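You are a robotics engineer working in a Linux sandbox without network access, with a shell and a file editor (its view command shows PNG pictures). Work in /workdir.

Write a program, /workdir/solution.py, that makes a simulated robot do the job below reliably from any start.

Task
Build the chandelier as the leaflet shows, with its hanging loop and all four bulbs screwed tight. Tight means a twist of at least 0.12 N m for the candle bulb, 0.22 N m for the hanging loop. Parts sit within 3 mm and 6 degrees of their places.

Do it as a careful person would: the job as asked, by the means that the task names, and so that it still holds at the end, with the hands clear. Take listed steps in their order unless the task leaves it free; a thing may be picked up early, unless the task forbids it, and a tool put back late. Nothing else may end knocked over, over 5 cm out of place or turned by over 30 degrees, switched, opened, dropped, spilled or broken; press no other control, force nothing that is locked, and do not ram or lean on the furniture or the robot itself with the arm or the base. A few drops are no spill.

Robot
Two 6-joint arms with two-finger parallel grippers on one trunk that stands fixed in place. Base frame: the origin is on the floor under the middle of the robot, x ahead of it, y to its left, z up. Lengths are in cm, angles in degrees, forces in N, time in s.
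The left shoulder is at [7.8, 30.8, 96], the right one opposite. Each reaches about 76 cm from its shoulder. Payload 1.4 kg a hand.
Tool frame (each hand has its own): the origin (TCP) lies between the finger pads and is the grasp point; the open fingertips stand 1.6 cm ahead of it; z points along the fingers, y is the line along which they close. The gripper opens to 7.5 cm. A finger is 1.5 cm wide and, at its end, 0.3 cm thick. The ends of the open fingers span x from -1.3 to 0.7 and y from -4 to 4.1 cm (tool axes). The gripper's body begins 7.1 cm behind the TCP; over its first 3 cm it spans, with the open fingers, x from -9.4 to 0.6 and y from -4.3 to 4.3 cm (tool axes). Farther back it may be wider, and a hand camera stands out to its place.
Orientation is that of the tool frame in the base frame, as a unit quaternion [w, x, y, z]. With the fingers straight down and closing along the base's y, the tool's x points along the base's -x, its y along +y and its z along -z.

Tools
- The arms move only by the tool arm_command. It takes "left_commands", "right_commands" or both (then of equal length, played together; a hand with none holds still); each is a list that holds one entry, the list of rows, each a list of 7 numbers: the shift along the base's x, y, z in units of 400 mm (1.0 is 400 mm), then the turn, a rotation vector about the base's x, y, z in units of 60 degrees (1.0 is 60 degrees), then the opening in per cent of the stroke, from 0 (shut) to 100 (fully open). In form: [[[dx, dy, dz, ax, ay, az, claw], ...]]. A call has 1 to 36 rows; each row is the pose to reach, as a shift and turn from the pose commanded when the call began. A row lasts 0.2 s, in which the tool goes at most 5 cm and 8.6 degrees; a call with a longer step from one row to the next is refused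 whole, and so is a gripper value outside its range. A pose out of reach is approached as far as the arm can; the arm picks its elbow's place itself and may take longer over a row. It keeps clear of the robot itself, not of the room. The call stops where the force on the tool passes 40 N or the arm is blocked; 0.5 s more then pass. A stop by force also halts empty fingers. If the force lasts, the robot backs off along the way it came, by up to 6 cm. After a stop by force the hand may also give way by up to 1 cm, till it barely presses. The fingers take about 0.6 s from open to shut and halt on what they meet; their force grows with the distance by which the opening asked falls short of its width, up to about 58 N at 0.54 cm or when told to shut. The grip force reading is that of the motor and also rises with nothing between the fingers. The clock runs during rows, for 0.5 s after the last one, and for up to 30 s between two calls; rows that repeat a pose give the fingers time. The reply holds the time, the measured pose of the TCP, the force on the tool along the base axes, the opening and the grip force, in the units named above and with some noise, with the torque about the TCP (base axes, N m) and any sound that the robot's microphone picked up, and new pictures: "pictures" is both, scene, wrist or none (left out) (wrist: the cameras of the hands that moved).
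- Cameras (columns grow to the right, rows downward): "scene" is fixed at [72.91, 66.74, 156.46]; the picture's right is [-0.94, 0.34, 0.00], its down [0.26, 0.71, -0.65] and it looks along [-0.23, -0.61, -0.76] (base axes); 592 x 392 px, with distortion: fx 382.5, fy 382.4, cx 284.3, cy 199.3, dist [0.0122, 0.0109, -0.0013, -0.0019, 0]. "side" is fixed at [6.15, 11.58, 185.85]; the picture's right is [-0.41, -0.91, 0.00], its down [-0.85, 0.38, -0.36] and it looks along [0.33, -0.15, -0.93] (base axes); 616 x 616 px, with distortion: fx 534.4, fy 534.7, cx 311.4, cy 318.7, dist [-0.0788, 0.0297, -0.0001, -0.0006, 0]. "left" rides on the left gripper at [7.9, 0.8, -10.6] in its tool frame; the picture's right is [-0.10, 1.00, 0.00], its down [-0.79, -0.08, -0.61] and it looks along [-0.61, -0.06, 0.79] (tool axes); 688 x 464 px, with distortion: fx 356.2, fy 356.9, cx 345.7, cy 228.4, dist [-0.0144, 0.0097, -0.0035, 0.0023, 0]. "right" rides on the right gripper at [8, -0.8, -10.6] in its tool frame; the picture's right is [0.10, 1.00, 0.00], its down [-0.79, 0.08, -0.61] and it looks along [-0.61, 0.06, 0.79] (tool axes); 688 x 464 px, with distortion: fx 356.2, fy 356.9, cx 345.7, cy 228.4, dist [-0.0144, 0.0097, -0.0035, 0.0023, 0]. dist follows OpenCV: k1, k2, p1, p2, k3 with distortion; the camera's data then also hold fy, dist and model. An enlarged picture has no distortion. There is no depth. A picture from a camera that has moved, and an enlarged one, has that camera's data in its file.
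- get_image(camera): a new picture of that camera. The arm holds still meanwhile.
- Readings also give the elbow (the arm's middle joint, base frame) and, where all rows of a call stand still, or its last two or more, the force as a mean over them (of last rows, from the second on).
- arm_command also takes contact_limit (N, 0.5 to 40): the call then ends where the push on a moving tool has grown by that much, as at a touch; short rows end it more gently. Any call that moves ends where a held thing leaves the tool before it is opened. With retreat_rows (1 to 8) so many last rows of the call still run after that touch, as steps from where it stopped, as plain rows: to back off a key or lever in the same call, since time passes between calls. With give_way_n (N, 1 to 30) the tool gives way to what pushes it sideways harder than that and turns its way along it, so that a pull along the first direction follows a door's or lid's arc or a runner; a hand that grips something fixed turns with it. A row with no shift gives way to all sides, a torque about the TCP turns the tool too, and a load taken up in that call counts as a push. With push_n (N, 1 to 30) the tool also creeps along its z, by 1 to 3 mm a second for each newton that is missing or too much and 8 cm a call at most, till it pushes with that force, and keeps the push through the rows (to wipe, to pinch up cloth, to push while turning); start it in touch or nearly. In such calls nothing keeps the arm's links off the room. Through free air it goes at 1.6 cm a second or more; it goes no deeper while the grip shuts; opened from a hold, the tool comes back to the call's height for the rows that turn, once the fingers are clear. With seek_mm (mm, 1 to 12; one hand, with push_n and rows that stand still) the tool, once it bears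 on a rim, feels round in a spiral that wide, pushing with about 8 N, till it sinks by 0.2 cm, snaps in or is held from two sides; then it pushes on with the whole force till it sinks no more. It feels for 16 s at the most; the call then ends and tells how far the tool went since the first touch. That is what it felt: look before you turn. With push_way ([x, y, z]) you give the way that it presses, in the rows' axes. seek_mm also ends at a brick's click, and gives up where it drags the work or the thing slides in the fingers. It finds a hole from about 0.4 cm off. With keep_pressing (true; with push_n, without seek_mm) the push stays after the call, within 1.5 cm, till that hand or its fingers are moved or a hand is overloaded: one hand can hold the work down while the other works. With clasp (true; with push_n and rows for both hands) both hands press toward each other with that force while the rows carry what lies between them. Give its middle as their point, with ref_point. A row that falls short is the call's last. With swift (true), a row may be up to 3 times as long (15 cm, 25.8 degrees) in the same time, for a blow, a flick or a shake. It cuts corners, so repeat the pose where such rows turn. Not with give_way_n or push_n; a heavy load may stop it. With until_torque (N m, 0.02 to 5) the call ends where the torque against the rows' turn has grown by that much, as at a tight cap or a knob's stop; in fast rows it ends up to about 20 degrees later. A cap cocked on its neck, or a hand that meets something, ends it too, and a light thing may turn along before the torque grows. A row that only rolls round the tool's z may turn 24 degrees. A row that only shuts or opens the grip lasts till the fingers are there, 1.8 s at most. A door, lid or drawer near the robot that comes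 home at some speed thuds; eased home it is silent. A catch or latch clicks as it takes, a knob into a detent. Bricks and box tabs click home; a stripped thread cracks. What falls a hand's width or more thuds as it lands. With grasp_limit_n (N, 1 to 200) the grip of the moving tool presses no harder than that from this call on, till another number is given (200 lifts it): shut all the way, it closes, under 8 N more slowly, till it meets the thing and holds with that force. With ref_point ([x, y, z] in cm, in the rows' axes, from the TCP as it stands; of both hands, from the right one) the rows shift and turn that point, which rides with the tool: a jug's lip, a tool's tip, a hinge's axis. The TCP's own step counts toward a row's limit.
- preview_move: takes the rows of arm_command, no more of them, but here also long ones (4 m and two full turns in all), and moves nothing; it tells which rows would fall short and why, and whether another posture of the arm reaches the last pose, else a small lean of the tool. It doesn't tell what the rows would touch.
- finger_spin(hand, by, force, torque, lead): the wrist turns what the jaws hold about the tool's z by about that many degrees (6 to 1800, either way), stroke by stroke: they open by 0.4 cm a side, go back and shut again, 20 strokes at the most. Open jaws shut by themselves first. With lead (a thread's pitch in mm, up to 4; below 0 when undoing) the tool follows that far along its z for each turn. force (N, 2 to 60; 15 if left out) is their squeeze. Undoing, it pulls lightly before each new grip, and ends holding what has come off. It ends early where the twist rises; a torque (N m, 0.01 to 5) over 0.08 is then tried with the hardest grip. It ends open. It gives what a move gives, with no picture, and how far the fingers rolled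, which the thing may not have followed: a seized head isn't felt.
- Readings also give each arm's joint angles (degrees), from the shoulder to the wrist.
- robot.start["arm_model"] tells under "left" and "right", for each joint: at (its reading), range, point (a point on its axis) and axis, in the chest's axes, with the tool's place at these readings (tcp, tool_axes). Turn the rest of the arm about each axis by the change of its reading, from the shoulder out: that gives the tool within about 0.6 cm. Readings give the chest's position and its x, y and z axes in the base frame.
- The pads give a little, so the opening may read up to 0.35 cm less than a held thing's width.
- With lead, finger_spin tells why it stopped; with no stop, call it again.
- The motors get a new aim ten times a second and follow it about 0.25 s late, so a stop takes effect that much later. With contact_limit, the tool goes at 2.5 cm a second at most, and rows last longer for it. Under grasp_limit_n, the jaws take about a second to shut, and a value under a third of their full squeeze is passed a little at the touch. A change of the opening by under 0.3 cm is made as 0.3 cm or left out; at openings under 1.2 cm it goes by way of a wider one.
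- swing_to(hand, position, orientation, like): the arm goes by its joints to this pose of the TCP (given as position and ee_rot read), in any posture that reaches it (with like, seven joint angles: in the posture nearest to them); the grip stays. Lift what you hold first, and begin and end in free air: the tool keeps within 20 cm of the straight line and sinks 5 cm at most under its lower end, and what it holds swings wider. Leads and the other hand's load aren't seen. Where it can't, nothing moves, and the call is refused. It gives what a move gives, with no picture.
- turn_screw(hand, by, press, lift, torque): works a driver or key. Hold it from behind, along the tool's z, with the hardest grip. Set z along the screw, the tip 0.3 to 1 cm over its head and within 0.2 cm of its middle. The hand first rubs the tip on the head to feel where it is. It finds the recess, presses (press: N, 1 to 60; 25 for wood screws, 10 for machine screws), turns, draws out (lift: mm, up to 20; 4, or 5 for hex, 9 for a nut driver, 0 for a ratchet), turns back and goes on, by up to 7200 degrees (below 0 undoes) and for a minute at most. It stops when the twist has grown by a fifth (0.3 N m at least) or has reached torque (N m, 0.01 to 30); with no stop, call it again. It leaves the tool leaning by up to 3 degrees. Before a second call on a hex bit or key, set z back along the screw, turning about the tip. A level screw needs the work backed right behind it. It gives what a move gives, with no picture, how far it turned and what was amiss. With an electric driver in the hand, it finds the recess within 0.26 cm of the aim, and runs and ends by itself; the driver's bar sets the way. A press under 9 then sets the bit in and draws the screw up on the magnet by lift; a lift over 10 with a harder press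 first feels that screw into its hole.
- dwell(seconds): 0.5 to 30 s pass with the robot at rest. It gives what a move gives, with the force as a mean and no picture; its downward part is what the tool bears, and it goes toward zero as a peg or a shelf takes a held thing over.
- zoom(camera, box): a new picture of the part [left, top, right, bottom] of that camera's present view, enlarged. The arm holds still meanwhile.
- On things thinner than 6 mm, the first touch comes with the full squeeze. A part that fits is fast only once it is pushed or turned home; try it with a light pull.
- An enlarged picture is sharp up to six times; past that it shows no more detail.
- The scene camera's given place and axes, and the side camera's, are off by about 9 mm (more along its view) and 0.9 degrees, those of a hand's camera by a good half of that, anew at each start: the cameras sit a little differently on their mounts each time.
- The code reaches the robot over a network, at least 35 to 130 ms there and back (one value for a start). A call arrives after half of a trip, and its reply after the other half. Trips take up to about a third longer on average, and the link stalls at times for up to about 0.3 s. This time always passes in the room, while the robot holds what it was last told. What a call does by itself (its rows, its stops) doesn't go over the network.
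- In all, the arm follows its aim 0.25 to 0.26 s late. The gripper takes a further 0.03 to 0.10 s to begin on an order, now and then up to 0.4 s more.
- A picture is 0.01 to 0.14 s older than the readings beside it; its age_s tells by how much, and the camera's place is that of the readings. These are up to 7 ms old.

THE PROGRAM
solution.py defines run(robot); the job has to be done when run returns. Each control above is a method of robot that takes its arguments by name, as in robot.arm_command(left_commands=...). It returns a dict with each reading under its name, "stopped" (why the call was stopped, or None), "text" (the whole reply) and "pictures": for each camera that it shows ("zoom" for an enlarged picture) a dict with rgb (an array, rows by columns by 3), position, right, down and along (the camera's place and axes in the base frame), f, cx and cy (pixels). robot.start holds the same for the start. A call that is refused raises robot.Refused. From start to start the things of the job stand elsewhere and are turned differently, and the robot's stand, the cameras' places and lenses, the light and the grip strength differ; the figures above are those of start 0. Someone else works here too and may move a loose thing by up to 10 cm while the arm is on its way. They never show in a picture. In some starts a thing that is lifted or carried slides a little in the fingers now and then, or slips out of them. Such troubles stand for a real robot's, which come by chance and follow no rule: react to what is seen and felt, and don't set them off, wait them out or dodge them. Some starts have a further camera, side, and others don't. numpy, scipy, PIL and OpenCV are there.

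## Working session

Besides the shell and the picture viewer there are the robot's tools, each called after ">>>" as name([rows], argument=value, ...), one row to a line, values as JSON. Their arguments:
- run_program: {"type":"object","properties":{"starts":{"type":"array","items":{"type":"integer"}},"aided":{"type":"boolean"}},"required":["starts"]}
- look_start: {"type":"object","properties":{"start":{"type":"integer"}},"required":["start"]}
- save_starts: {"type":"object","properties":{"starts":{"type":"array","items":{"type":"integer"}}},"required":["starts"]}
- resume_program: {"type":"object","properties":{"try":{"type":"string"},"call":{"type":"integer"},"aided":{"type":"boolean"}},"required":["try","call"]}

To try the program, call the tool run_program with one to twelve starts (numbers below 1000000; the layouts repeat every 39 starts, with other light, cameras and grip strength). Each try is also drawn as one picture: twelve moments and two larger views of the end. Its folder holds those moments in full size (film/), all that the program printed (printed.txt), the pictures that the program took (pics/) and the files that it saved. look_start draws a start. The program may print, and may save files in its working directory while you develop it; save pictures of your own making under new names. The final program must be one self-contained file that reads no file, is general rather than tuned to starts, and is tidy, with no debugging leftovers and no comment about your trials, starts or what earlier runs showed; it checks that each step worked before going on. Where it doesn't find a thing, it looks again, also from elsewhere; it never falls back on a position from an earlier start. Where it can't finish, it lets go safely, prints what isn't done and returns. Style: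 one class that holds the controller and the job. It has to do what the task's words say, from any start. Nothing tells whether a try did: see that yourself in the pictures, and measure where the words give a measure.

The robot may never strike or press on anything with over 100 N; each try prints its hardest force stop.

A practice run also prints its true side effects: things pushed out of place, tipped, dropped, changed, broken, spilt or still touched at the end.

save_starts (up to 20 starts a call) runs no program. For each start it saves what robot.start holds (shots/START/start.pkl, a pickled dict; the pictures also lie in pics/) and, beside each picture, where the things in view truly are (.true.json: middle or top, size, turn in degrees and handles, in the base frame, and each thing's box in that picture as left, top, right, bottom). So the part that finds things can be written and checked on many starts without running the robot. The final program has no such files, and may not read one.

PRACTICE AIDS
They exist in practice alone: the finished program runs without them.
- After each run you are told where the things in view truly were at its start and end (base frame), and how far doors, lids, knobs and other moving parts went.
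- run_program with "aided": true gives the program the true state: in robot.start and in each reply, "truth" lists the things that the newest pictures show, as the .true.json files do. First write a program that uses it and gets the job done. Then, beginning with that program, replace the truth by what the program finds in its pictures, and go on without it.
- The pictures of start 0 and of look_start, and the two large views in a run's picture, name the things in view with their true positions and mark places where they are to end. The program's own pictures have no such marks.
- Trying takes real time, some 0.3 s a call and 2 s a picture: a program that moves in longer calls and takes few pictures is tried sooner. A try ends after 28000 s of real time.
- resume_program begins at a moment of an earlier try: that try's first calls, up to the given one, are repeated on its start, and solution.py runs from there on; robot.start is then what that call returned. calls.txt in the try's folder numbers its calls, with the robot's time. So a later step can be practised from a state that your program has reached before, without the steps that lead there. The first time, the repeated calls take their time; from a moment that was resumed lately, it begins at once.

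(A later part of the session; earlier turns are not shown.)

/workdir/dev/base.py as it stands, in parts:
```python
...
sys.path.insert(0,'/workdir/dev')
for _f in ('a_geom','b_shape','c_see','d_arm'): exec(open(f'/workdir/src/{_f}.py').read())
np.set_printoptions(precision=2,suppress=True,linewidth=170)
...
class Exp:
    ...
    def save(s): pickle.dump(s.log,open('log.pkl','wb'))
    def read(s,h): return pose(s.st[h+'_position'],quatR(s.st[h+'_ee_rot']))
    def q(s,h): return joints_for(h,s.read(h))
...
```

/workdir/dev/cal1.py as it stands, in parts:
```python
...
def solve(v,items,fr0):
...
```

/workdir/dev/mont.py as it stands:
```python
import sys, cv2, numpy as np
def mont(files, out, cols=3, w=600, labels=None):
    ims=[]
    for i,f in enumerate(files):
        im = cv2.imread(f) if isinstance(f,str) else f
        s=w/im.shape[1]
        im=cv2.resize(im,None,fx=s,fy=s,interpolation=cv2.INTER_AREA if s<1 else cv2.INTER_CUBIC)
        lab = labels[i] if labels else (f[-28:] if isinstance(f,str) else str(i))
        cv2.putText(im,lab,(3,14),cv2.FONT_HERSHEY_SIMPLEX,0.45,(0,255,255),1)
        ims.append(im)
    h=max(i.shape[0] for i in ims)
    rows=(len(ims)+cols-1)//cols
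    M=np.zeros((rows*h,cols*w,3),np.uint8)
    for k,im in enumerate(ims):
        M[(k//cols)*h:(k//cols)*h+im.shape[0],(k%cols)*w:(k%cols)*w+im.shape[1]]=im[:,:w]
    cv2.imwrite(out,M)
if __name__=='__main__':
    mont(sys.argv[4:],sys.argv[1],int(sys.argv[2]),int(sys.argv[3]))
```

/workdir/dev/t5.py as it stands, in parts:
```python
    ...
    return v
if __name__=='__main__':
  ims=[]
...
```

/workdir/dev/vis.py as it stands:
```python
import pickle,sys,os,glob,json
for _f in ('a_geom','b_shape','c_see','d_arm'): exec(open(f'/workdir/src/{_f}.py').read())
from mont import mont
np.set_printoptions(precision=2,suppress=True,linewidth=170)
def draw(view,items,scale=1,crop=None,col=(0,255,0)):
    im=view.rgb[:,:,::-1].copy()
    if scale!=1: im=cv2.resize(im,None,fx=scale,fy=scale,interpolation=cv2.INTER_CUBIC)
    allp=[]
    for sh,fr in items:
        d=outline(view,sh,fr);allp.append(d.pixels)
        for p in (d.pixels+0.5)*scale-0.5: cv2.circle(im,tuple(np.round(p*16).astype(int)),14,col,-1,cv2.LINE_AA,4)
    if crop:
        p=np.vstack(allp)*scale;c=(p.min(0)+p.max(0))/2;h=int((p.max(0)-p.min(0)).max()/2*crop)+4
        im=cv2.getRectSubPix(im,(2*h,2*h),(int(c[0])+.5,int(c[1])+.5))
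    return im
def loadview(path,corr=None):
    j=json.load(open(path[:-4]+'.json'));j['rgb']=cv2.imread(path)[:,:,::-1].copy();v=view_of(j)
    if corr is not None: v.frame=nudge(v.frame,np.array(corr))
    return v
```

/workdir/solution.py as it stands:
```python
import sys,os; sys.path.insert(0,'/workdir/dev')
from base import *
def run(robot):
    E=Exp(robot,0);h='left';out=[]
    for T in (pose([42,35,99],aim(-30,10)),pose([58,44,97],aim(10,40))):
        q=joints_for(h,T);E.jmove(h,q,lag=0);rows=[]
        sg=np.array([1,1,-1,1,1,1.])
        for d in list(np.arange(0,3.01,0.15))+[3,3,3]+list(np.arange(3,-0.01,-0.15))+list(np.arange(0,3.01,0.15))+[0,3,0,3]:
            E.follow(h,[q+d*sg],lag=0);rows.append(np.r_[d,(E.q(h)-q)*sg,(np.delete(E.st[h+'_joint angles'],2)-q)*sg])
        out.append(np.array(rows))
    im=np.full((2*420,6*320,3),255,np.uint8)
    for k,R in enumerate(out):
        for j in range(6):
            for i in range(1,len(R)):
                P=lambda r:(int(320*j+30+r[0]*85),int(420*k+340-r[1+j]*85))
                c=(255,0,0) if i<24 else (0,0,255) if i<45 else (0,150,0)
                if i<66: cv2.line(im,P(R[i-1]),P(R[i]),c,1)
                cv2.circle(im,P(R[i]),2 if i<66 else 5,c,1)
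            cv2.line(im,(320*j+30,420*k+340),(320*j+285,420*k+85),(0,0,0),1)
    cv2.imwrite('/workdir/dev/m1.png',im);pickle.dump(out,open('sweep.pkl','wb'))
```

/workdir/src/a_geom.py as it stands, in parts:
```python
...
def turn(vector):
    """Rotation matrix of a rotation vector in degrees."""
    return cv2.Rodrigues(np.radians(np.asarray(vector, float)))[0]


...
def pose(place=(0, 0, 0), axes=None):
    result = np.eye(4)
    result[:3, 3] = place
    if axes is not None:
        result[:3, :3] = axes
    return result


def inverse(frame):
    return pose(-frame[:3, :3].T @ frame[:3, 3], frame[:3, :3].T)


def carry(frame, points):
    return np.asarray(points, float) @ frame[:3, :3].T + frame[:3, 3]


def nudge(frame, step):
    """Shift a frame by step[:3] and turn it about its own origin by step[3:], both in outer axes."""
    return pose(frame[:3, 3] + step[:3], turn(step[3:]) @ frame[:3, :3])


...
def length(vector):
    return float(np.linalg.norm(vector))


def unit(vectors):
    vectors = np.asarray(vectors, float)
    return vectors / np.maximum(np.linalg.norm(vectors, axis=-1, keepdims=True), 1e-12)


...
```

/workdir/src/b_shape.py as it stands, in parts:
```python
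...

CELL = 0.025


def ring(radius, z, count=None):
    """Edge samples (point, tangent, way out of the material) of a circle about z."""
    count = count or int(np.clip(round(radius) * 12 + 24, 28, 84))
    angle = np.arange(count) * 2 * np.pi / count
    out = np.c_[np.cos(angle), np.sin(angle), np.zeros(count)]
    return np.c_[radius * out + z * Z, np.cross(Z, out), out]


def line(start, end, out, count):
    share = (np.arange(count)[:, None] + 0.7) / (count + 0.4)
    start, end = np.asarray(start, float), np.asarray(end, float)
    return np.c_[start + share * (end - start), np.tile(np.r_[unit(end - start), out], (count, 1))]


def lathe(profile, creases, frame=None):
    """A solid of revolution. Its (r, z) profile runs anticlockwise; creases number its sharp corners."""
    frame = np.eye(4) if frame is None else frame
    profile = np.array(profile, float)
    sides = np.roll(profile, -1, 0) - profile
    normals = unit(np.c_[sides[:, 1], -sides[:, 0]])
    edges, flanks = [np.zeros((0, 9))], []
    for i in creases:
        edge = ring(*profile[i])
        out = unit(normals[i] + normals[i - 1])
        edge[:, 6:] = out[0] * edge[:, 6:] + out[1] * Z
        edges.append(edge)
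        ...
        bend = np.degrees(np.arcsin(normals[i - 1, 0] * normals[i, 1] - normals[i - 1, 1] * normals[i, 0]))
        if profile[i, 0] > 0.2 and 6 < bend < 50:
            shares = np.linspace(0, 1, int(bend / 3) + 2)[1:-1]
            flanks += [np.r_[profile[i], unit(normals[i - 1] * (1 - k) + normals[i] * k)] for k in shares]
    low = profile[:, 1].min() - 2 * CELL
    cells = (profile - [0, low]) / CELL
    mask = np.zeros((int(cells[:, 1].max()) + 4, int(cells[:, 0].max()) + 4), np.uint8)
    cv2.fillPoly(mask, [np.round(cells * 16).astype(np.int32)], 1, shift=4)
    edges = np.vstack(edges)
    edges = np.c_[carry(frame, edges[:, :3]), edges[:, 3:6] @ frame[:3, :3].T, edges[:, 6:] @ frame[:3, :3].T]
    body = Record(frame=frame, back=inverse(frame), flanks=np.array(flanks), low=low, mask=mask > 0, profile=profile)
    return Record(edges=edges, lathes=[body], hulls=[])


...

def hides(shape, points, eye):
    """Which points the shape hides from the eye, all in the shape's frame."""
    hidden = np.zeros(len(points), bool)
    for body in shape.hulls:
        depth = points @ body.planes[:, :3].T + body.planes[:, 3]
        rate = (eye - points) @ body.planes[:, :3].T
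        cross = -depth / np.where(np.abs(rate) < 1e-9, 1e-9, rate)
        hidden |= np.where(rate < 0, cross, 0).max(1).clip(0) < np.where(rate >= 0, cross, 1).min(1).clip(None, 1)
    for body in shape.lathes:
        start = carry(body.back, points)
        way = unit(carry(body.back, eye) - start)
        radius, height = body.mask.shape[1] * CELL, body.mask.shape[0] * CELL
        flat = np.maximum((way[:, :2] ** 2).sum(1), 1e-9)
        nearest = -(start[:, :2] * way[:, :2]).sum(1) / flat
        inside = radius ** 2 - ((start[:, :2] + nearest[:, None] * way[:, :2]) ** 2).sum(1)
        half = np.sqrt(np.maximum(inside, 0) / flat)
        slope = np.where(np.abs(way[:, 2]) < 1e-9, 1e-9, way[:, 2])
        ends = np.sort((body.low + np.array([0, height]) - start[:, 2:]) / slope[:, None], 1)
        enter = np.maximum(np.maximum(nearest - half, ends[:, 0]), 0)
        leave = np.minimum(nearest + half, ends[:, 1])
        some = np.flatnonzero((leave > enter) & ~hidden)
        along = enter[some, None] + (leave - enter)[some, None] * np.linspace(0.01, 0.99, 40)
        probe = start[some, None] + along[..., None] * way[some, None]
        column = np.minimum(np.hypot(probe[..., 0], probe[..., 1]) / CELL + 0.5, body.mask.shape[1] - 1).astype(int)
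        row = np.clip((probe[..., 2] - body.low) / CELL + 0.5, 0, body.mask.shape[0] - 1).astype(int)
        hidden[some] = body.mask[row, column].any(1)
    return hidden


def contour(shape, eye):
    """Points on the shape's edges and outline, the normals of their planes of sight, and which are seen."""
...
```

View /workdir/dev/m1.png

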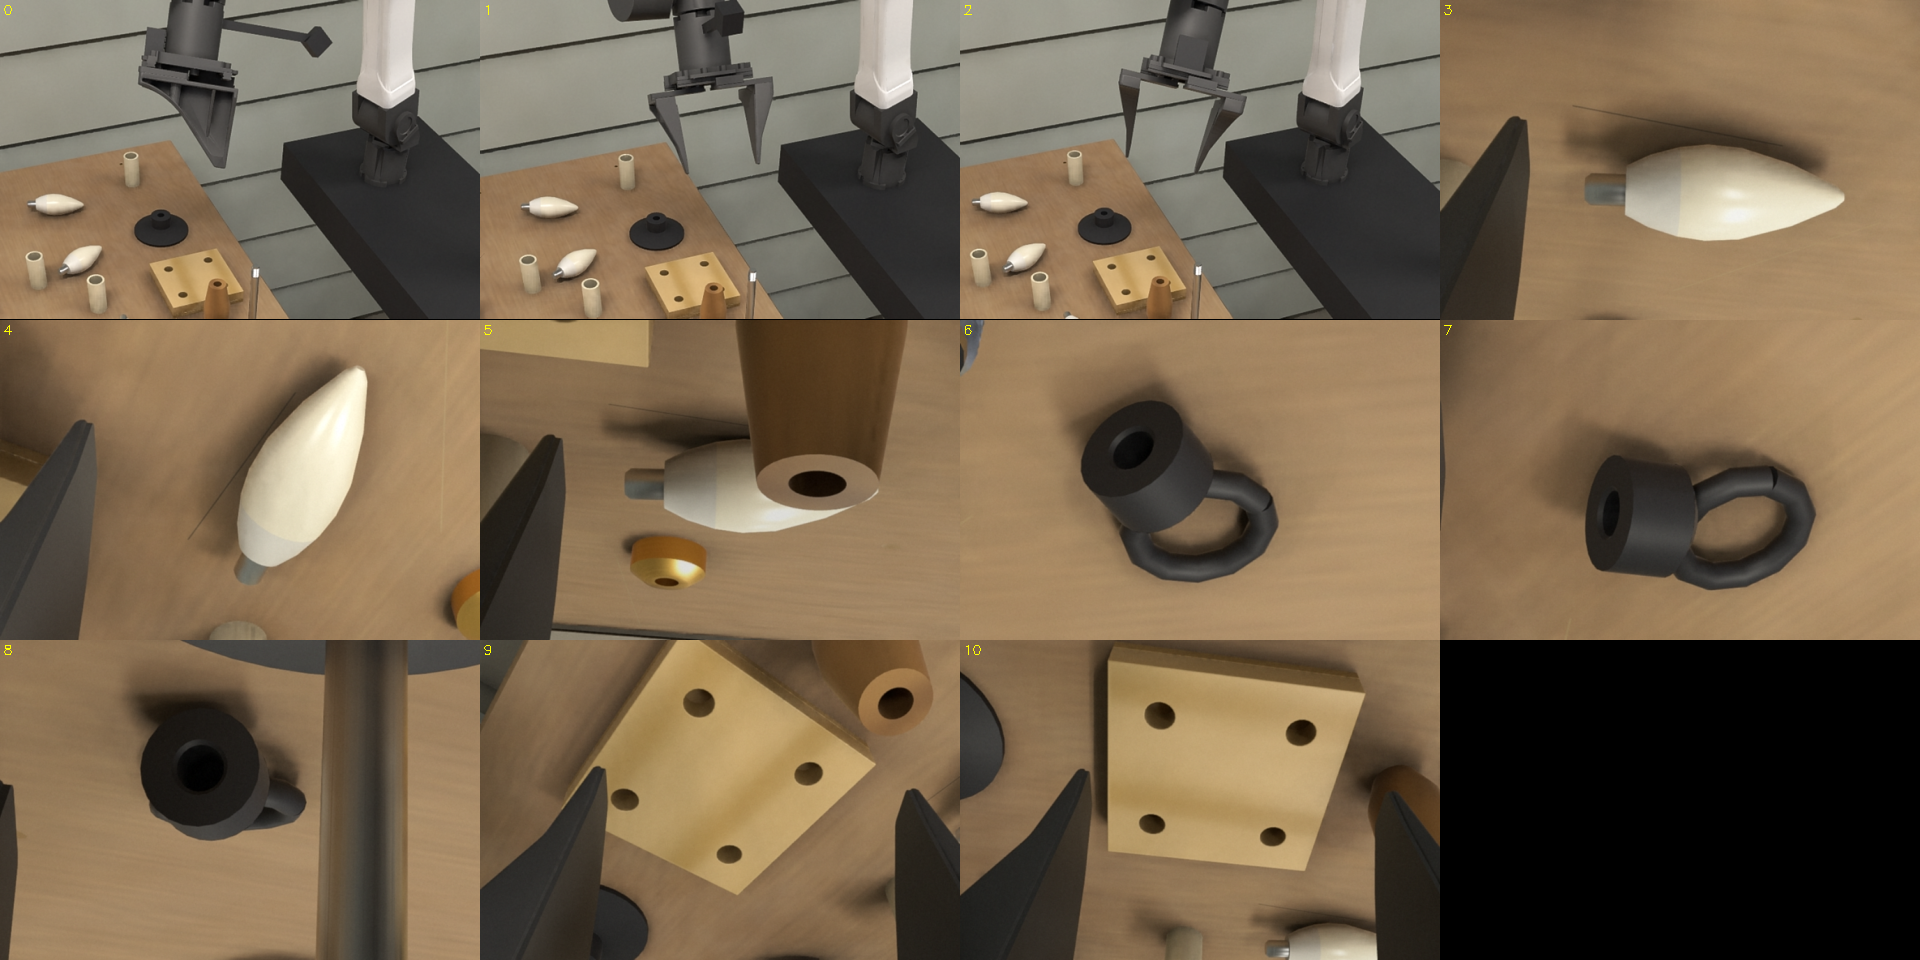

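```bash
cd /workdir; cp -r src src_old; sed -i "s#/workdir/src/#/workdir/src_old/#" dev/base.py dev/vis.py
python - <<'E'
import re
s=open('/workdir/src/b_shape.py').read()
s=s.replace('''CELL = 0.025
''','''CELL = 0.025
FIELD_CELL, FIELD_REACH = 0.1, 6.0
''')
s=s.replace('''def lathe(profile, creases, frame=None):
    """A solid of revolution. Its (r, z) profile runs anticlockwise; creases number its sharp corners."""
    frame = np.eye(4) if frame is None else frame
    profile = np.array(profile, float)''','''def placed(edges, frame):
    return np.c_[carry(frame, edges[:, :3]), edges[:, 3:6] @ frame[:3, :3].T, edges[:, 6:] @ frame[:3, :3].T]


def distance_field(profile):
    """Signed distances from a profile on a grid over (z, r), and the z at which the grid begins."""
    low = profile[:, 1].min() - FIELD_REACH
    z, r = np.mgrid[low:profile[:, 1].max() + FIELD_REACH:FIELD_CELL, 0:profile[:, 0].max() + FIELD_REACH:FIELD_CELL]
    spots = np.stack([r + 1e-6, z + 1e-6], -1)
    distance, inside = np.full(r.shape, FIELD_REACH), np.zeros(r.shape, bool)
    for start, end in zip(profile, np.roll(profile, -1, 0)):
        side, away = end - start, spots - start
        if start[0] + end[0] > 0:
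            nearest = np.clip(away @ side / (side @ side), 0, 1)[..., None] * side
            distance = np.minimum(distance, np.linalg.norm(away - nearest, axis=-1))
        if side[1]:
            share = away[..., 1] / side[1]
            inside ^= (share >= 0) & (share < 1) & (away[..., 0] < share * side[0])
    return np.where(inside, -distance, distance).astype(np.float32), low


def lathe(profile, creases, frame=np.eye(4)):
    """A solid of revolution. Its (r, z) profile runs anticlockwise; creases number its sharp corners."""
    profile = np.array(profile, float)''')
a=s.index('    edges = np.vstack(edges)\n    edges = np.c_[carry(frame, edges[:, :3])');b=s.index('def hides(')
s=s[:a]+'''    field, field_low = distance_field(profile)
    skin = [ring(r, z, 24)[:, :3] for corner, side in zip(profile, sides)
            for r, z in corner + side * np.arange(0, 1, 1 / np.ceil(length(side)))[:, None]]
    body = Record(frame=frame, back=inverse(frame), flanks=np.array(flanks), low=low, mask=mask > 0,
                  field=field, field_low=field_low)
    return Record(edges=placed(np.vstack(edges), frame), lathes=[body], hulls=[], skin=carry(frame, np.vstack(skin)))


def hull(corners):
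    """A convex solid that hides and bumps, without edges to look for."""
    corners = np.array(corners, float)
    planes = ConvexHull(corners).equations
    planes = planes[np.unique(planes.round(4), axis=0, return_index=True)[1]]
    return Record(edges=np.zeros((0, 9)), lathes=[], hulls=[planes], skin=corners)


def box(low, high, spacing=0.4):
    corners = np.array(list(itertools.product(*zip(low, high))), float)
    signs = np.array(list(itertools.product((-1, 1), repeat=3)))
    edges = []
    for a, b in itertools.combinations(range(8), 2):
        if np.abs(signs[a] - signs[b]).sum() == 2:
            count = int(np.clip(round(length(corners[a] - corners[b]) / spacing), 1, 24))
            edges.append(line(corners[a], corners[b], unit(signs[a] + signs[b]), count))
    edges = np.vstack(edges)
    return Record(edges=edges, lathes=[], hulls=hull(corners).hulls, skin=np.vstack([corners, edges[:, :3]]))


def marks(*edges, frame=np.eye(4)):
    """Edges drawn on a face: the rim of a pocket or a change of colour."""
    return Record(edges=placed(np.vstack(edges), frame), lathes=[], hulls=[], skin=np.zeros((0, 3)))


def union(*pieces):
    """A shape made of pieces, with a thinned set of points on its skin and a ball that holds it."""
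    skin = np.vstack([piece.skin for piece in pieces])
    middle = (skin.min(0) + skin.max(0)) / 2
    skin = skin[np.argsort(-np.linalg.norm(skin - middle, axis=1), kind="stable")]
    skin = skin[np.sort(np.unique(np.round((skin - middle) / 1.1), axis=0, return_index=True)[1])]
    return Record(edges=np.vstack([piece.edges for piece in pieces]),
                  lathes=[body for piece in pieces for body in piece.lathes],
                  hulls=[planes for piece in pieces for planes in piece.hulls],
                  skin=skin, middle=middle, radius=length(skin[0] - middle), aspects={})


def distance_to(shape, points):
    """How far points in the shape's frame lie outside it, up to the reach of its fields."""
    result = np.full(len(points), FIELD_REACH)
    for planes in shape.hulls:
        result = np.minimum(result, (points @ planes[:, :3].T + planes[:, 3]).max(1))
    for body in shape.lathes:
        local = carry(body.back, points)
        rows, columns = body.field.shape
        column = np.minimum(np.hypot(local[:, 0], local[:, 1]) / FIELD_CELL + 0.5, columns - 1).astype(int)
        row = np.clip((local[:, 2] - body.field_low) / FIELD_CELL + 0.5, 0, rows - 1).astype(int)
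        result = np.minimum(result, body.field[row, column])
    return result


'''+s[b:]
s=s.replace('''    for body in shape.hulls:
        depth = points @ body.planes[:, :3].T + body.planes[:, 3]
        rate = (eye - points) @ body.planes[:, :3].T''','''    for planes in shape.hulls:
        depth = points @ planes[:, :3].T + planes[:, 3]
        rate = (eye - points) @ planes[:, :3].T''')
open('/workdir/src/b_shape.py','w').write(s)
E
cat > src/c_see.py <<'E'
# ---------------------------------------------------------------- pictures

CHANNELS = np.array([[0.33, 0.45, 0.22], [0.9, -0.9, 0.0], [0.4, 0.4, -0.8]], np.float32)
FINE = (0.25, 0.2, 0.15, 0.1, 0.1, 0.06, 0.06, 0.04, 0.04)


def view_of(picture):
    """A picture as an ideal pinhole view."""
    rgb = picture["rgb"]
    f, cx, cy = picture["f"], picture["cx"], picture["cy"]
    if picture.get("dist") is not None:
        lens = np.array([[f, 0, cx], [0, picture.get("fy", f), cy], [0, 0, 1]])
        ideal = np.array([[f, 0, cx], [0, f, cy], [0, 0, 1]])
        maps = cv2.initUndistortRectifyMap(lens, np.array(picture["dist"], float), None, ideal,
                                           rgb.shape[1::-1], cv2.CV_32FC1)
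        rgb = cv2.remap(rgb, *maps, cv2.INTER_CUBIC, borderMode=cv2.BORDER_REPLICATE)
    u, _, v = np.linalg.svd(np.array([picture["right"], picture["down"], picture["along"]], float).T)
    return Record(rgb=rgb, f=f, centre=np.array([cx, cy]), size=np.array(rgb.shape[1::-1]),
                  frame=pose(picture["position"], u @ v), blockers=[], maps={})


def project(view, points):
    """Pixels and depths of points."""
    local = carry(inverse(view.frame), points)
    depth = np.maximum(local[..., 2], 0.5)
    return view.centre + view.f * local[..., :2] / depth[..., None], local[..., 2]


def in_sight(view, points, own=None, border=4):
    """Which points lie in the picture and behind none of the view's blockers."""
    pixels, depth = project(view, points)
    seen = (depth > 2) & (pixels > border).all(1) & (pixels < view.size - 1 - border).all(1)
    eye = view.frame[:3, 3]
    rays = unit(points - eye)
    for blocker in view.blockers:
        if blocker is not own:
            middle = carry(blocker.frame, blocker.shape.middle) - eye
            near = seen & (middle @ middle - (rays @ middle) ** 2 < blocker.shape.radius ** 2)
            if near.any():
                back = inverse(blocker.frame)
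                seen[near] = ~hides(blocker.shape, carry(back, points[near]), carry(back, eye))
    return seen


def outline(view, shape, frame, own=None):
    """The visible edge samples of a shape at a pose: their places in the shape, pixels and normals."""
    points, normals, valid = contour(shape, carry(inverse(frame), view.frame[:3, 3]))
    whole = valid.sum()
    valid[valid] = in_sight(view, carry(frame, points[valid]), own)
    pixels, depth = project(view, carry(frame, points[valid]))
    across = unit((normals[valid] @ frame[:3, :3].T @ view.frame[:3, :3])[:, :2])
    return Record(points=points[valid], pixels=pixels, across=across, share=len(pixels) / max(whole, 1),
                  scale=view.f / depth.mean() if len(depth) else 1.0)


def sample(image, pixels, border=cv2.BORDER_REPLICATE):
    pixels = np.asarray(pixels, np.float32)
    return cv2.remap(image, pixels, None, cv2.INTER_LINEAR, borderMode=border)


def tones(view, sigma=0.5):
    """The picture in lightness and two colour differences, blurred by about sigma pixels."""
    level = int(round(np.log2(max(sigma, 0.5))))
    if level not in view.maps:
        blurred = cv2.GaussianBlur(view.rgb.astype(np.float32), (0, 0), np.hypot(0.8, 2.0 ** level * (level >= 0)))
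        view.maps[level] = cv2.transform(blurred, CHANNELS)
    return view.maps[level]


def snap(view, drawn, reach):
    """For each drawn sample, the offset to the likeliest edge within reach (pixels) and its weight (0 to 1)."""
    stride = max(0.5, reach / 10)
    count = int(np.ceil(reach / stride)) + 2
    offsets = np.arange(-count, count + 1) * stride
    image = tones(view, stride * 0.9)
    pixels = drawn.pixels[:, None] + offsets[None, :, None] * drawn.across[:, None]
    along = (drawn.across @ [[0, 1], [-1, 0]])[:, None] * max(1.5, stride * 1.5)
    profile = (sample(image, pixels) + sample(image, pixels + along) + sample(image, pixels - along)) / 3
    slope = np.linalg.norm(profile[:, 2:] - profile[:, :-2], axis=2) / (2 * stride)
    clear = slope * max(1.0, stride) / (profile[:, 1:-1, 0] + 40) / 0.02
    clear = clear ** 2 / (1 + clear ** 2)
    middle = slope[:, 1:-1]
    peaks = (middle >= slope[:, 2:]) & (middle > slope[:, :-2])
    nearness = np.exp(-0.5 * (offsets[2:-2] / (0.6 * reach)) ** 2)
    best = (peaks * np.sqrt(middle) * clear[:, 1:-1] * nearness).argmax(1)
    rows = np.arange(len(best))
    before, at, after = slope[rows, best], slope[rows, best + 1], slope[rows, best + 2]
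    fraction = np.clip(0.5 * (before - after) / np.minimum(before - 2 * at + after, -1e-6), -0.5, 0.5)
    offset = offsets[best + 2] + fraction * stride
    return offset, clear[rows, best + 1] * peaks[rows, best] / (1 + (offset / (0.4 * reach)) ** 2) ** 2


def edge_field(view, shrink):
    """For each pixel of the shrunken picture: how clear an edge it has, and its direction as a doubled angle."""
    key = ("edges", shrink)
    if key not in view.maps:
        image = tones(view)
        if shrink > 1:
            image = cv2.resize(image, None, fx=1 / shrink, fy=1 / shrink, interpolation=cv2.INTER_AREA)
        dx, dy = (cv2.Sobel(image, cv2.CV_32F, k, 1 - k) / 8 / (image[..., :1] + 40) for k in (1, 0))
        xx, xy, yy = (cv2.transform(product, np.ones((1, 3))) for product in (dx * dx, dx * dy, dy * dy))
        clear = 1 / (xx + yy + 0.025 ** 2)
        view.maps[key] = np.dstack([(xx + yy) * clear, (xx - yy) * clear, 2 * xy * clear, np.ones_like(xx)])
    return view.maps[key]


def match(field, shrink, pixels, across):
    """How well edges with these normals agree with an edge field at the pixels, and whether they are in sight."""
    clear, cosine, sine, seen = cv2.split(sample(field, (pixels + 0.5) / shrink - 0.5, cv2.BORDER_CONSTANT))
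    x, y = across.astype(np.float32).T
    agree = 0.5 + 0.5 * (cosine * (x * x - y * y) + sine * (2 * x * y)) / (clear + 1e-6)
    agree *= agree
    return clear * (agree * agree - 0.27) / 0.73, seen


def support(view, drawn):
    """How well the picture bears out an outline, from about 0 to 1."""
    if len(drawn.pixels) < 6:
        return 0.0
    shrink = max(1, int(drawn.scale / 16))
    return float(match(edge_field(view, shrink), shrink, drawn.pixels[None], drawn.across)[0].mean())


def slide(view, drawn, reach, shrink):
    """The shift in pixels that lays the drawn edges best on the picture's, and how well."""
    count = int(np.ceil(reach / shrink))
    shifts = np.mgrid[-count:count + 1, -count:count + 1].reshape(2, -1).T.astype(np.float32)
    some = np.linspace(0, len(drawn.pixels) - 1, min(len(drawn.pixels), 200)).astype(int)
    pixels = drawn.pixels[some].astype(np.float32) + shifts[:, None] * shrink
    score = match(edge_field(view, shrink), shrink, pixels, drawn.across[some])[0].mean(1)
    score *= 1 - 0.2 * (shifts ** 2).sum(1) / count ** 2
    return shifts[score.argmax()] * float(shrink), float(score.max())


def leverage(view, points, across, pivot):
    """How far the samples move along their normals (pixels) for a nudge about the pivot."""
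    local = carry(inverse(view.frame), points)
    pull = np.c_[across, -(across * local[:, :2]).sum(1) / local[:, 2]] * (view.f / local[:, 2:])
    pull = pull @ view.frame[:3, :3].T
    return np.c_[pull, np.radians(np.cross(points - pivot, pull))]


def fit(views, shape, frame, spread, reaches=FINE, own=None):
    """Nudge a shape, within the spread of each coordinate, till its outline lies on the views' edges."""
    prior, start = np.diag(np.array(spread, float) ** -2), frame
    for reach in reaches:
        stiffness, pull = prior.copy(), -prior @ gap(frame, start)
        for view in views:
            drawn = outline(view, shape, frame, own)
            if len(drawn.pixels) >= 6:
                pixels = max(1.5, reach * drawn.scale)
                offset, weight = snap(view, drawn, pixels)
                lever = leverage(view, carry(frame, drawn.points), drawn.across, frame[:3, 3])
                weighted = lever.T * weight / (0.8 * pixels) ** 2
                stiffness, pull = stiffness + weighted @ lever, pull + weighted @ offset
        frame = nudge(frame, np.linalg.solve(stiffness, pull))
    return frame


def aspect(shape, eye):
    """A few samples of the shape's outline as seen from about this direction."""
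    key = tuple(np.round(unit(eye - shape.middle) * 6).astype(int))
    if key not in shape.aspects:
        points, normals, valid = contour(shape, shape.middle + unit(key) * max(40, 2 * shape.radius))
        some = np.flatnonzero(valid)
        some = some[np.linspace(0, len(some) - 1, min(len(some), 48)).astype(int)]
        shape.aspects[key] = np.array([points[some], normals[some]], np.float32)
    return shape.aspects[key]


def evidence(view, field, shrink, shape, frame, shifts):
    """For each shift of a shape's pose: the support in an edge field and the share of its outline in sight."""
    points, normals = aspect(shape, carry(inverse(frame), view.frame[:3, 3]))
    seen = inverse(view.frame) @ frame
    local, moves = carry(seen, points).astype(np.float32), (shifts @ view.frame[:3, :3]).astype(np.float32)
    zoom = np.float32(view.f) / np.maximum(local[:, 2] + moves[:, 2:], 1)
    pixels = np.dstack([(local[:, k] + moves[:, k:k + 1]) * zoom + np.float32(view.centre[k]) for k in (0, 1)])
    value, sight = match(field, shrink, pixels, unit((normals @ seen[:3, :3].T)[:, :2]))
    return value.mean(1), sight.mean(1)


def wood(view):
    """For each pixel of the picture shrunk by four, whether it has the warm colour of the table."""
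    if "wood" not in view.maps:
        red, _, blue = cv2.split(cv2.resize(view.rgb, None, fx=0.25, fy=0.25, interpolation=cv2.INTER_AREA) + 1e-3)
        warmth = (red - blue) / red * (red > 45)
        warm = warmth[warmth > 0.25]
        view.maps["wood"] = (warmth > (np.median(warm) - 0.12 if len(warm) else 0.25)).astype(np.float32)
    return view.maps["wood"]


E
cat > src/e_parts.py <<'E'
# ---------------------------------------------------------------- the kit

TABLE = 74.0
ON_TABLE = (1.0, 1.0, 0.01, 0.02, 0.02, 10.0)
HUB_TOP, STEM_TOP, SLOT_AT = 3.56, 18.4, 3.0
TUBE_AT, TUBE_TOP, TENON_FOOT = 9.6, 12.2, 1.5
RACK_TOP, RACK_PITCH, BLOCK_TOP, BLOCK_HOLE_AT = 0.6, 5.2, 1.7, 3.2
PIN = 1.39


def lying(along, height, dip, roll=0.0):
    """The rest of a part on its side: the point along its axis lies at this height and the axis dips toward x."""
    return pose(height * Z, turn(Y * (90 + dip)) @ turn(Z * roll)) @ pose(-along * Z)


def upturned(height):
    return pose(height * Z, turn(X * 180))


def kind(name, count, shape, rests, period=0, grips=(), squeeze=40, fallen=(), tone=(0.0, 9.0)):
    """A sort of thing. It looks the same when turned about its z by the period, or by any angle if that is 0.

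    It is found in one of its rests, or in a fallen one after a mishap. A grip is the point on an upright axis
    where the pads meet it, how far ahead of the TCP that lies, and its width there. The tone bounds its lightness
    as a share of the table's.
    """
    return Record(name=name, count=count, shape=shape, rests=rests, period=period, grips=grips, squeeze=squeeze,
                  fallen=list(fallen), tone=tone)


def hub_shape():
    corners = [(SLOT_AT + 1.03 * a, 0.63 * b, HUB_TOP) for a, b in ((-1, -1), (1, -1), (1, 1), (-1, 1))]
    slot = [line(corners[k - 1], corners[k], Z, 8 if k % 2 else 5) for k in range(4)]
    return union(lathe([(0, 0), (5.17, 0), (5.17, HUB_TOP), (0, HUB_TOP)], [1, 2]),
                 lathe([(0, HUB_TOP), (0.49, HUB_TOP), (0.49, STEM_TOP), (0, STEM_TOP)], [2]),
                 *[marks(*slot, frame=pose(axes=turn(Z * 90 * k))) for k in range(4)])


def arm_shape():
    tube = pose(TUBE_AT * X)
    profile = [(0, 0), (0.88, 0), (0.88, 5.17), (1.35, 5.17), (1.35, 5.57), (0.88, 5.57), (0.88, TUBE_TOP),
               (0.62, TUBE_TOP), (0.62, 10.9), (0, 10.9)]
    return union(lathe(profile, [1, 3, 4, 5, 6, 7], tube), marks(ring(0.88, 10.6), frame=tube),
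                 box((-0.95, -0.575, 3.65), (TUBE_AT, 0.575, 4.75)), box((-1.0, -0.57, TENON_FOOT), (1.0, 0.57, 3.65)))


def loop_shape():
    angles = np.radians(np.arange(15, 360, 30))
    return union(lathe([(0.55, 0), (1.39, 0), (1.39, 2.0), (0, 2.0), (0, 1.3), (0.55, 1.3)], [0, 1, 2]),
                 lathe(np.c_[1.55 + 0.4 * np.cos(angles), 0.4 * np.sin(angles)], [], pose(3.6 * Z, turn(X * 90))))


def block_shape():
    hole = ring(0.67, BLOCK_TOP)
    hole[:, 6:] = Z
    return union(box((-5.5, -5.5, 0), (5.5, 5.5, BLOCK_TOP)),
                 *[marks(hole, frame=pose(turn(Z * 90 * k) @ (X + Y) * BLOCK_HOLE_AT)) for k in range(4)])


def rack_shape():
    pockets = [hull(list(itertools.product((-1.8, 1.8), (y - 1.4, y + 1.4), (0, 3.0))))
               for y in (np.arange(4) - 1.5) * RACK_PITCH]
    return union(box((-2.5, -10.3, 0), (10.8, 10.3, RACK_TOP)), *pockets)


STANDING = [np.eye(4)]
HUB = kind("hub", 1, hub_shape(), STANDING, 90, [((0, 0, z), 0.0, 0.98) for z in (9.0, 13.0, 15.5)], 200)
ARM = kind("arm", 4, arm_shape(), [pose(RACK_TOP * Z - 5 * X)], 360,
           [((TUBE_AT, 0, 10.2), 0.0, 1.76), ((TUBE_AT, 0, 11.0), 0.3, 1.76)], 200)
COVER = kind("hub cover", 1, union(lathe([(0.57, 0), (4.39, 0), (4.39, 0.39), (1.6, 1.3), (1.6, 3.0), (0.57, 3.0)],
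                                         [1, 2, 3, 4, 5])), STANDING, 0, [((0, 0, 2.4), 0.7, 3.2)])
COLUMN = kind("oak column", 1, union(lathe([(0.57, 0), (1.21, 0), (1.74, 1.46), (2.0, 2.92), (1.61, 5.36), (1.2, 7.8),
                                            (0.57, 7.8)], [0, 1, 5, 6])), STANDING, 0, [((0, 0, 2.92), 0.2, 4.0)],
              fallen=[lying(2.92, 2.0, 9.0)])
COLLAR = kind("brass collar", 1, union(lathe([(0.57, 0), (1.8, 0), (1.8, 1.09), (0.9, 1.6), (0.57, 1.6)], [0, 1, 2, 4])),
              STANDING, 0, [((0, 0, 0.9), 0.9, 3.6), ((0, 0, 1.1), 1.0, 3.6)])
LOOP = kind("hanging loop", 1, loop_shape(), [lying(2.5, 1.14, 15.0, 90.0)], 180, [((0, 0, 1.0), 0.5, 2.78)],
            fallen=STANDING)
CUP = kind("candle cup", 4, union(lathe([(0.97, 0), (2.32, 0), (2.65, 0.75), (2.65, 1.7), (2.34, 1.7), (2.34, 1.2),
                                         (0.97, 1.2)], [0, 1, 3, 4, 5, 6])), STANDING, 0, [((0, 0, 1.3), 0.7, 5.3)])
SLEEVE = kind("candle sleeve", 4, union(lathe([(0.97, 0), (1.25, 0), (1.25, 5.2), (0.97, 5.2)], [0, 1, 2, 3])),
              STANDING, 0, [((0, 0, 3.0), 0.0, 2.5)], 20, fallen=[lying(2.6, 1.25, 0.0)])
BULB = kind("candle bulb", 4, union(lathe([(0, 0), (0.5, 0), (0.5, PIN), (0.9, PIN), (1.455, 2.78), (1.67, 4.0),
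                                           (1.62, 5.2), (1.31, 6.5), (0.77, 8.0), (0.15, 9.1), (0, 9.1)], [1, 2, 3])),
            [lying(4.5, 1.7, 2.0)], 0, [((0, 0, 4.4), 0.4, 3.34)], 20)
BLOCK = kind("bulb block", 1, block_shape(), STANDING, 90)
RACK = kind("rack", 1, rack_shape(), STANDING, 360)
LEAFLET = kind("leaflet", 1, union(box((0, -21.1, 0), (0.3, 21.1, 31.4), 1.5)), [pose(0.2 * Z, turn(Y * 30))], 360)
PARTS = (HUB, ARM, COVER, COLUMN, COLLAR, LOOP, CUP, SLEEVE, BULB)


def thing(sort, frame):
    return Record(kind=sort, shape=sort.shape, frame=frame, fitted=False, rating=0.0)


def middle_of(item):
    return carry(item.frame, item.shape.middle)


def overlap(one, other):
    """How deep two things lie in each other; below zero, about how far they are apart."""
    if length(middle_of(one) - middle_of(other)) > one.shape.radius + other.shape.radius + FIELD_REACH:
        return -FIELD_REACH
    return -min(distance_to(b.shape, carry(inverse(b.frame) @ a.frame, np.vstack([a.shape.skin, a.shape.middle]))).min()
                for a, b in ((one, other), (other, one)))


def is_round(sort, frame):
    """Whether turning the thing about the vertical changes nothing."""
    return not sort.period and abs(frame[2, 2]) > 0.95


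# ---------------------------------------------------------------- the hands

LENS = Record(f=356.2, centre=np.array([345.7, 228.4]), size=np.array([688, 464]))
MOUNT = {"left": pose([7.952, 0.755, -10.654], turn([-28.4, -31.38, 91.76])),
         "right": pose([7.961, -0.774, -10.623], turn([-30.57, -27.7, 81.11]))}


def hand_shape(opening):
    """What the hand hides from its own camera."""
    finger = np.array([(-0.8, 0, 1.7), (0.9, 0, 1.7), (0.9, 0.7, 1.7), (-0.8, 0.7, 1.7), (0.9, 0, -7), (0.9, 3.3, -7),
                       (-9.5, 0, -5.3), (-9.5, 3, -5.3), (0.9, 1.2, -1.3)]) + (opening / 2 - 0.15) * Y
    return union(hull(finger), hull(finger * (1, -1, 1)), hull(list(itertools.product((-9.6, 0.8), (-7, 7), (-6.3, -12)))))


E
cat > dev/build.py <<'E'
import glob,sys
def source(): return ''.join(open(f).read().rstrip('\n')+'\n\n\n' if not open(f).read().startswith('    ') or 1 else '' for f in sorted(glob.glob('/workdir/src/*.py'))).replace('\n\n\n    ','\n\n    ').rstrip('\n')+'\n'
if __name__=='__main__': open('/workdir/solution.py','w').write(source())
E
cd dev; python - <<'E'
import time;t=time.time()
from build import source
exec(source());print(time.time()-t)
for k in PARTS+(BLOCK,RACK,LEAFLET): print(k.name,len(k.shape.skin),k.shape.middle.round(1),round(k.shape.radius,1))
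E
```

```text
0.4114534854888916
hub 225 [0.  0.  9.2] 10.6
arm 142 [5.  0.  6.1] 8.2
hub cover 95 [0.  0.  1.5] 4.6
oak column 105 [0.  0.  3.9] 4.1
brass collar 35 [0.  0.  0.8] 2.0
hanging loop 42 [0.  0.  2.8] 3.1
candle cup 60 [0.  0.  0.8] 2.8
candle sleeve 40 [0.  0.  2.6] 2.9
candle bulb 65 [0.  0.  4.6] 4.6
bulb block 84 [0.  0.  0.8] 7.8
rack 92 [4.2 0.  1.5] 12.4
leaflet 94 [ 0.2  0.  15.7] 26.3
```

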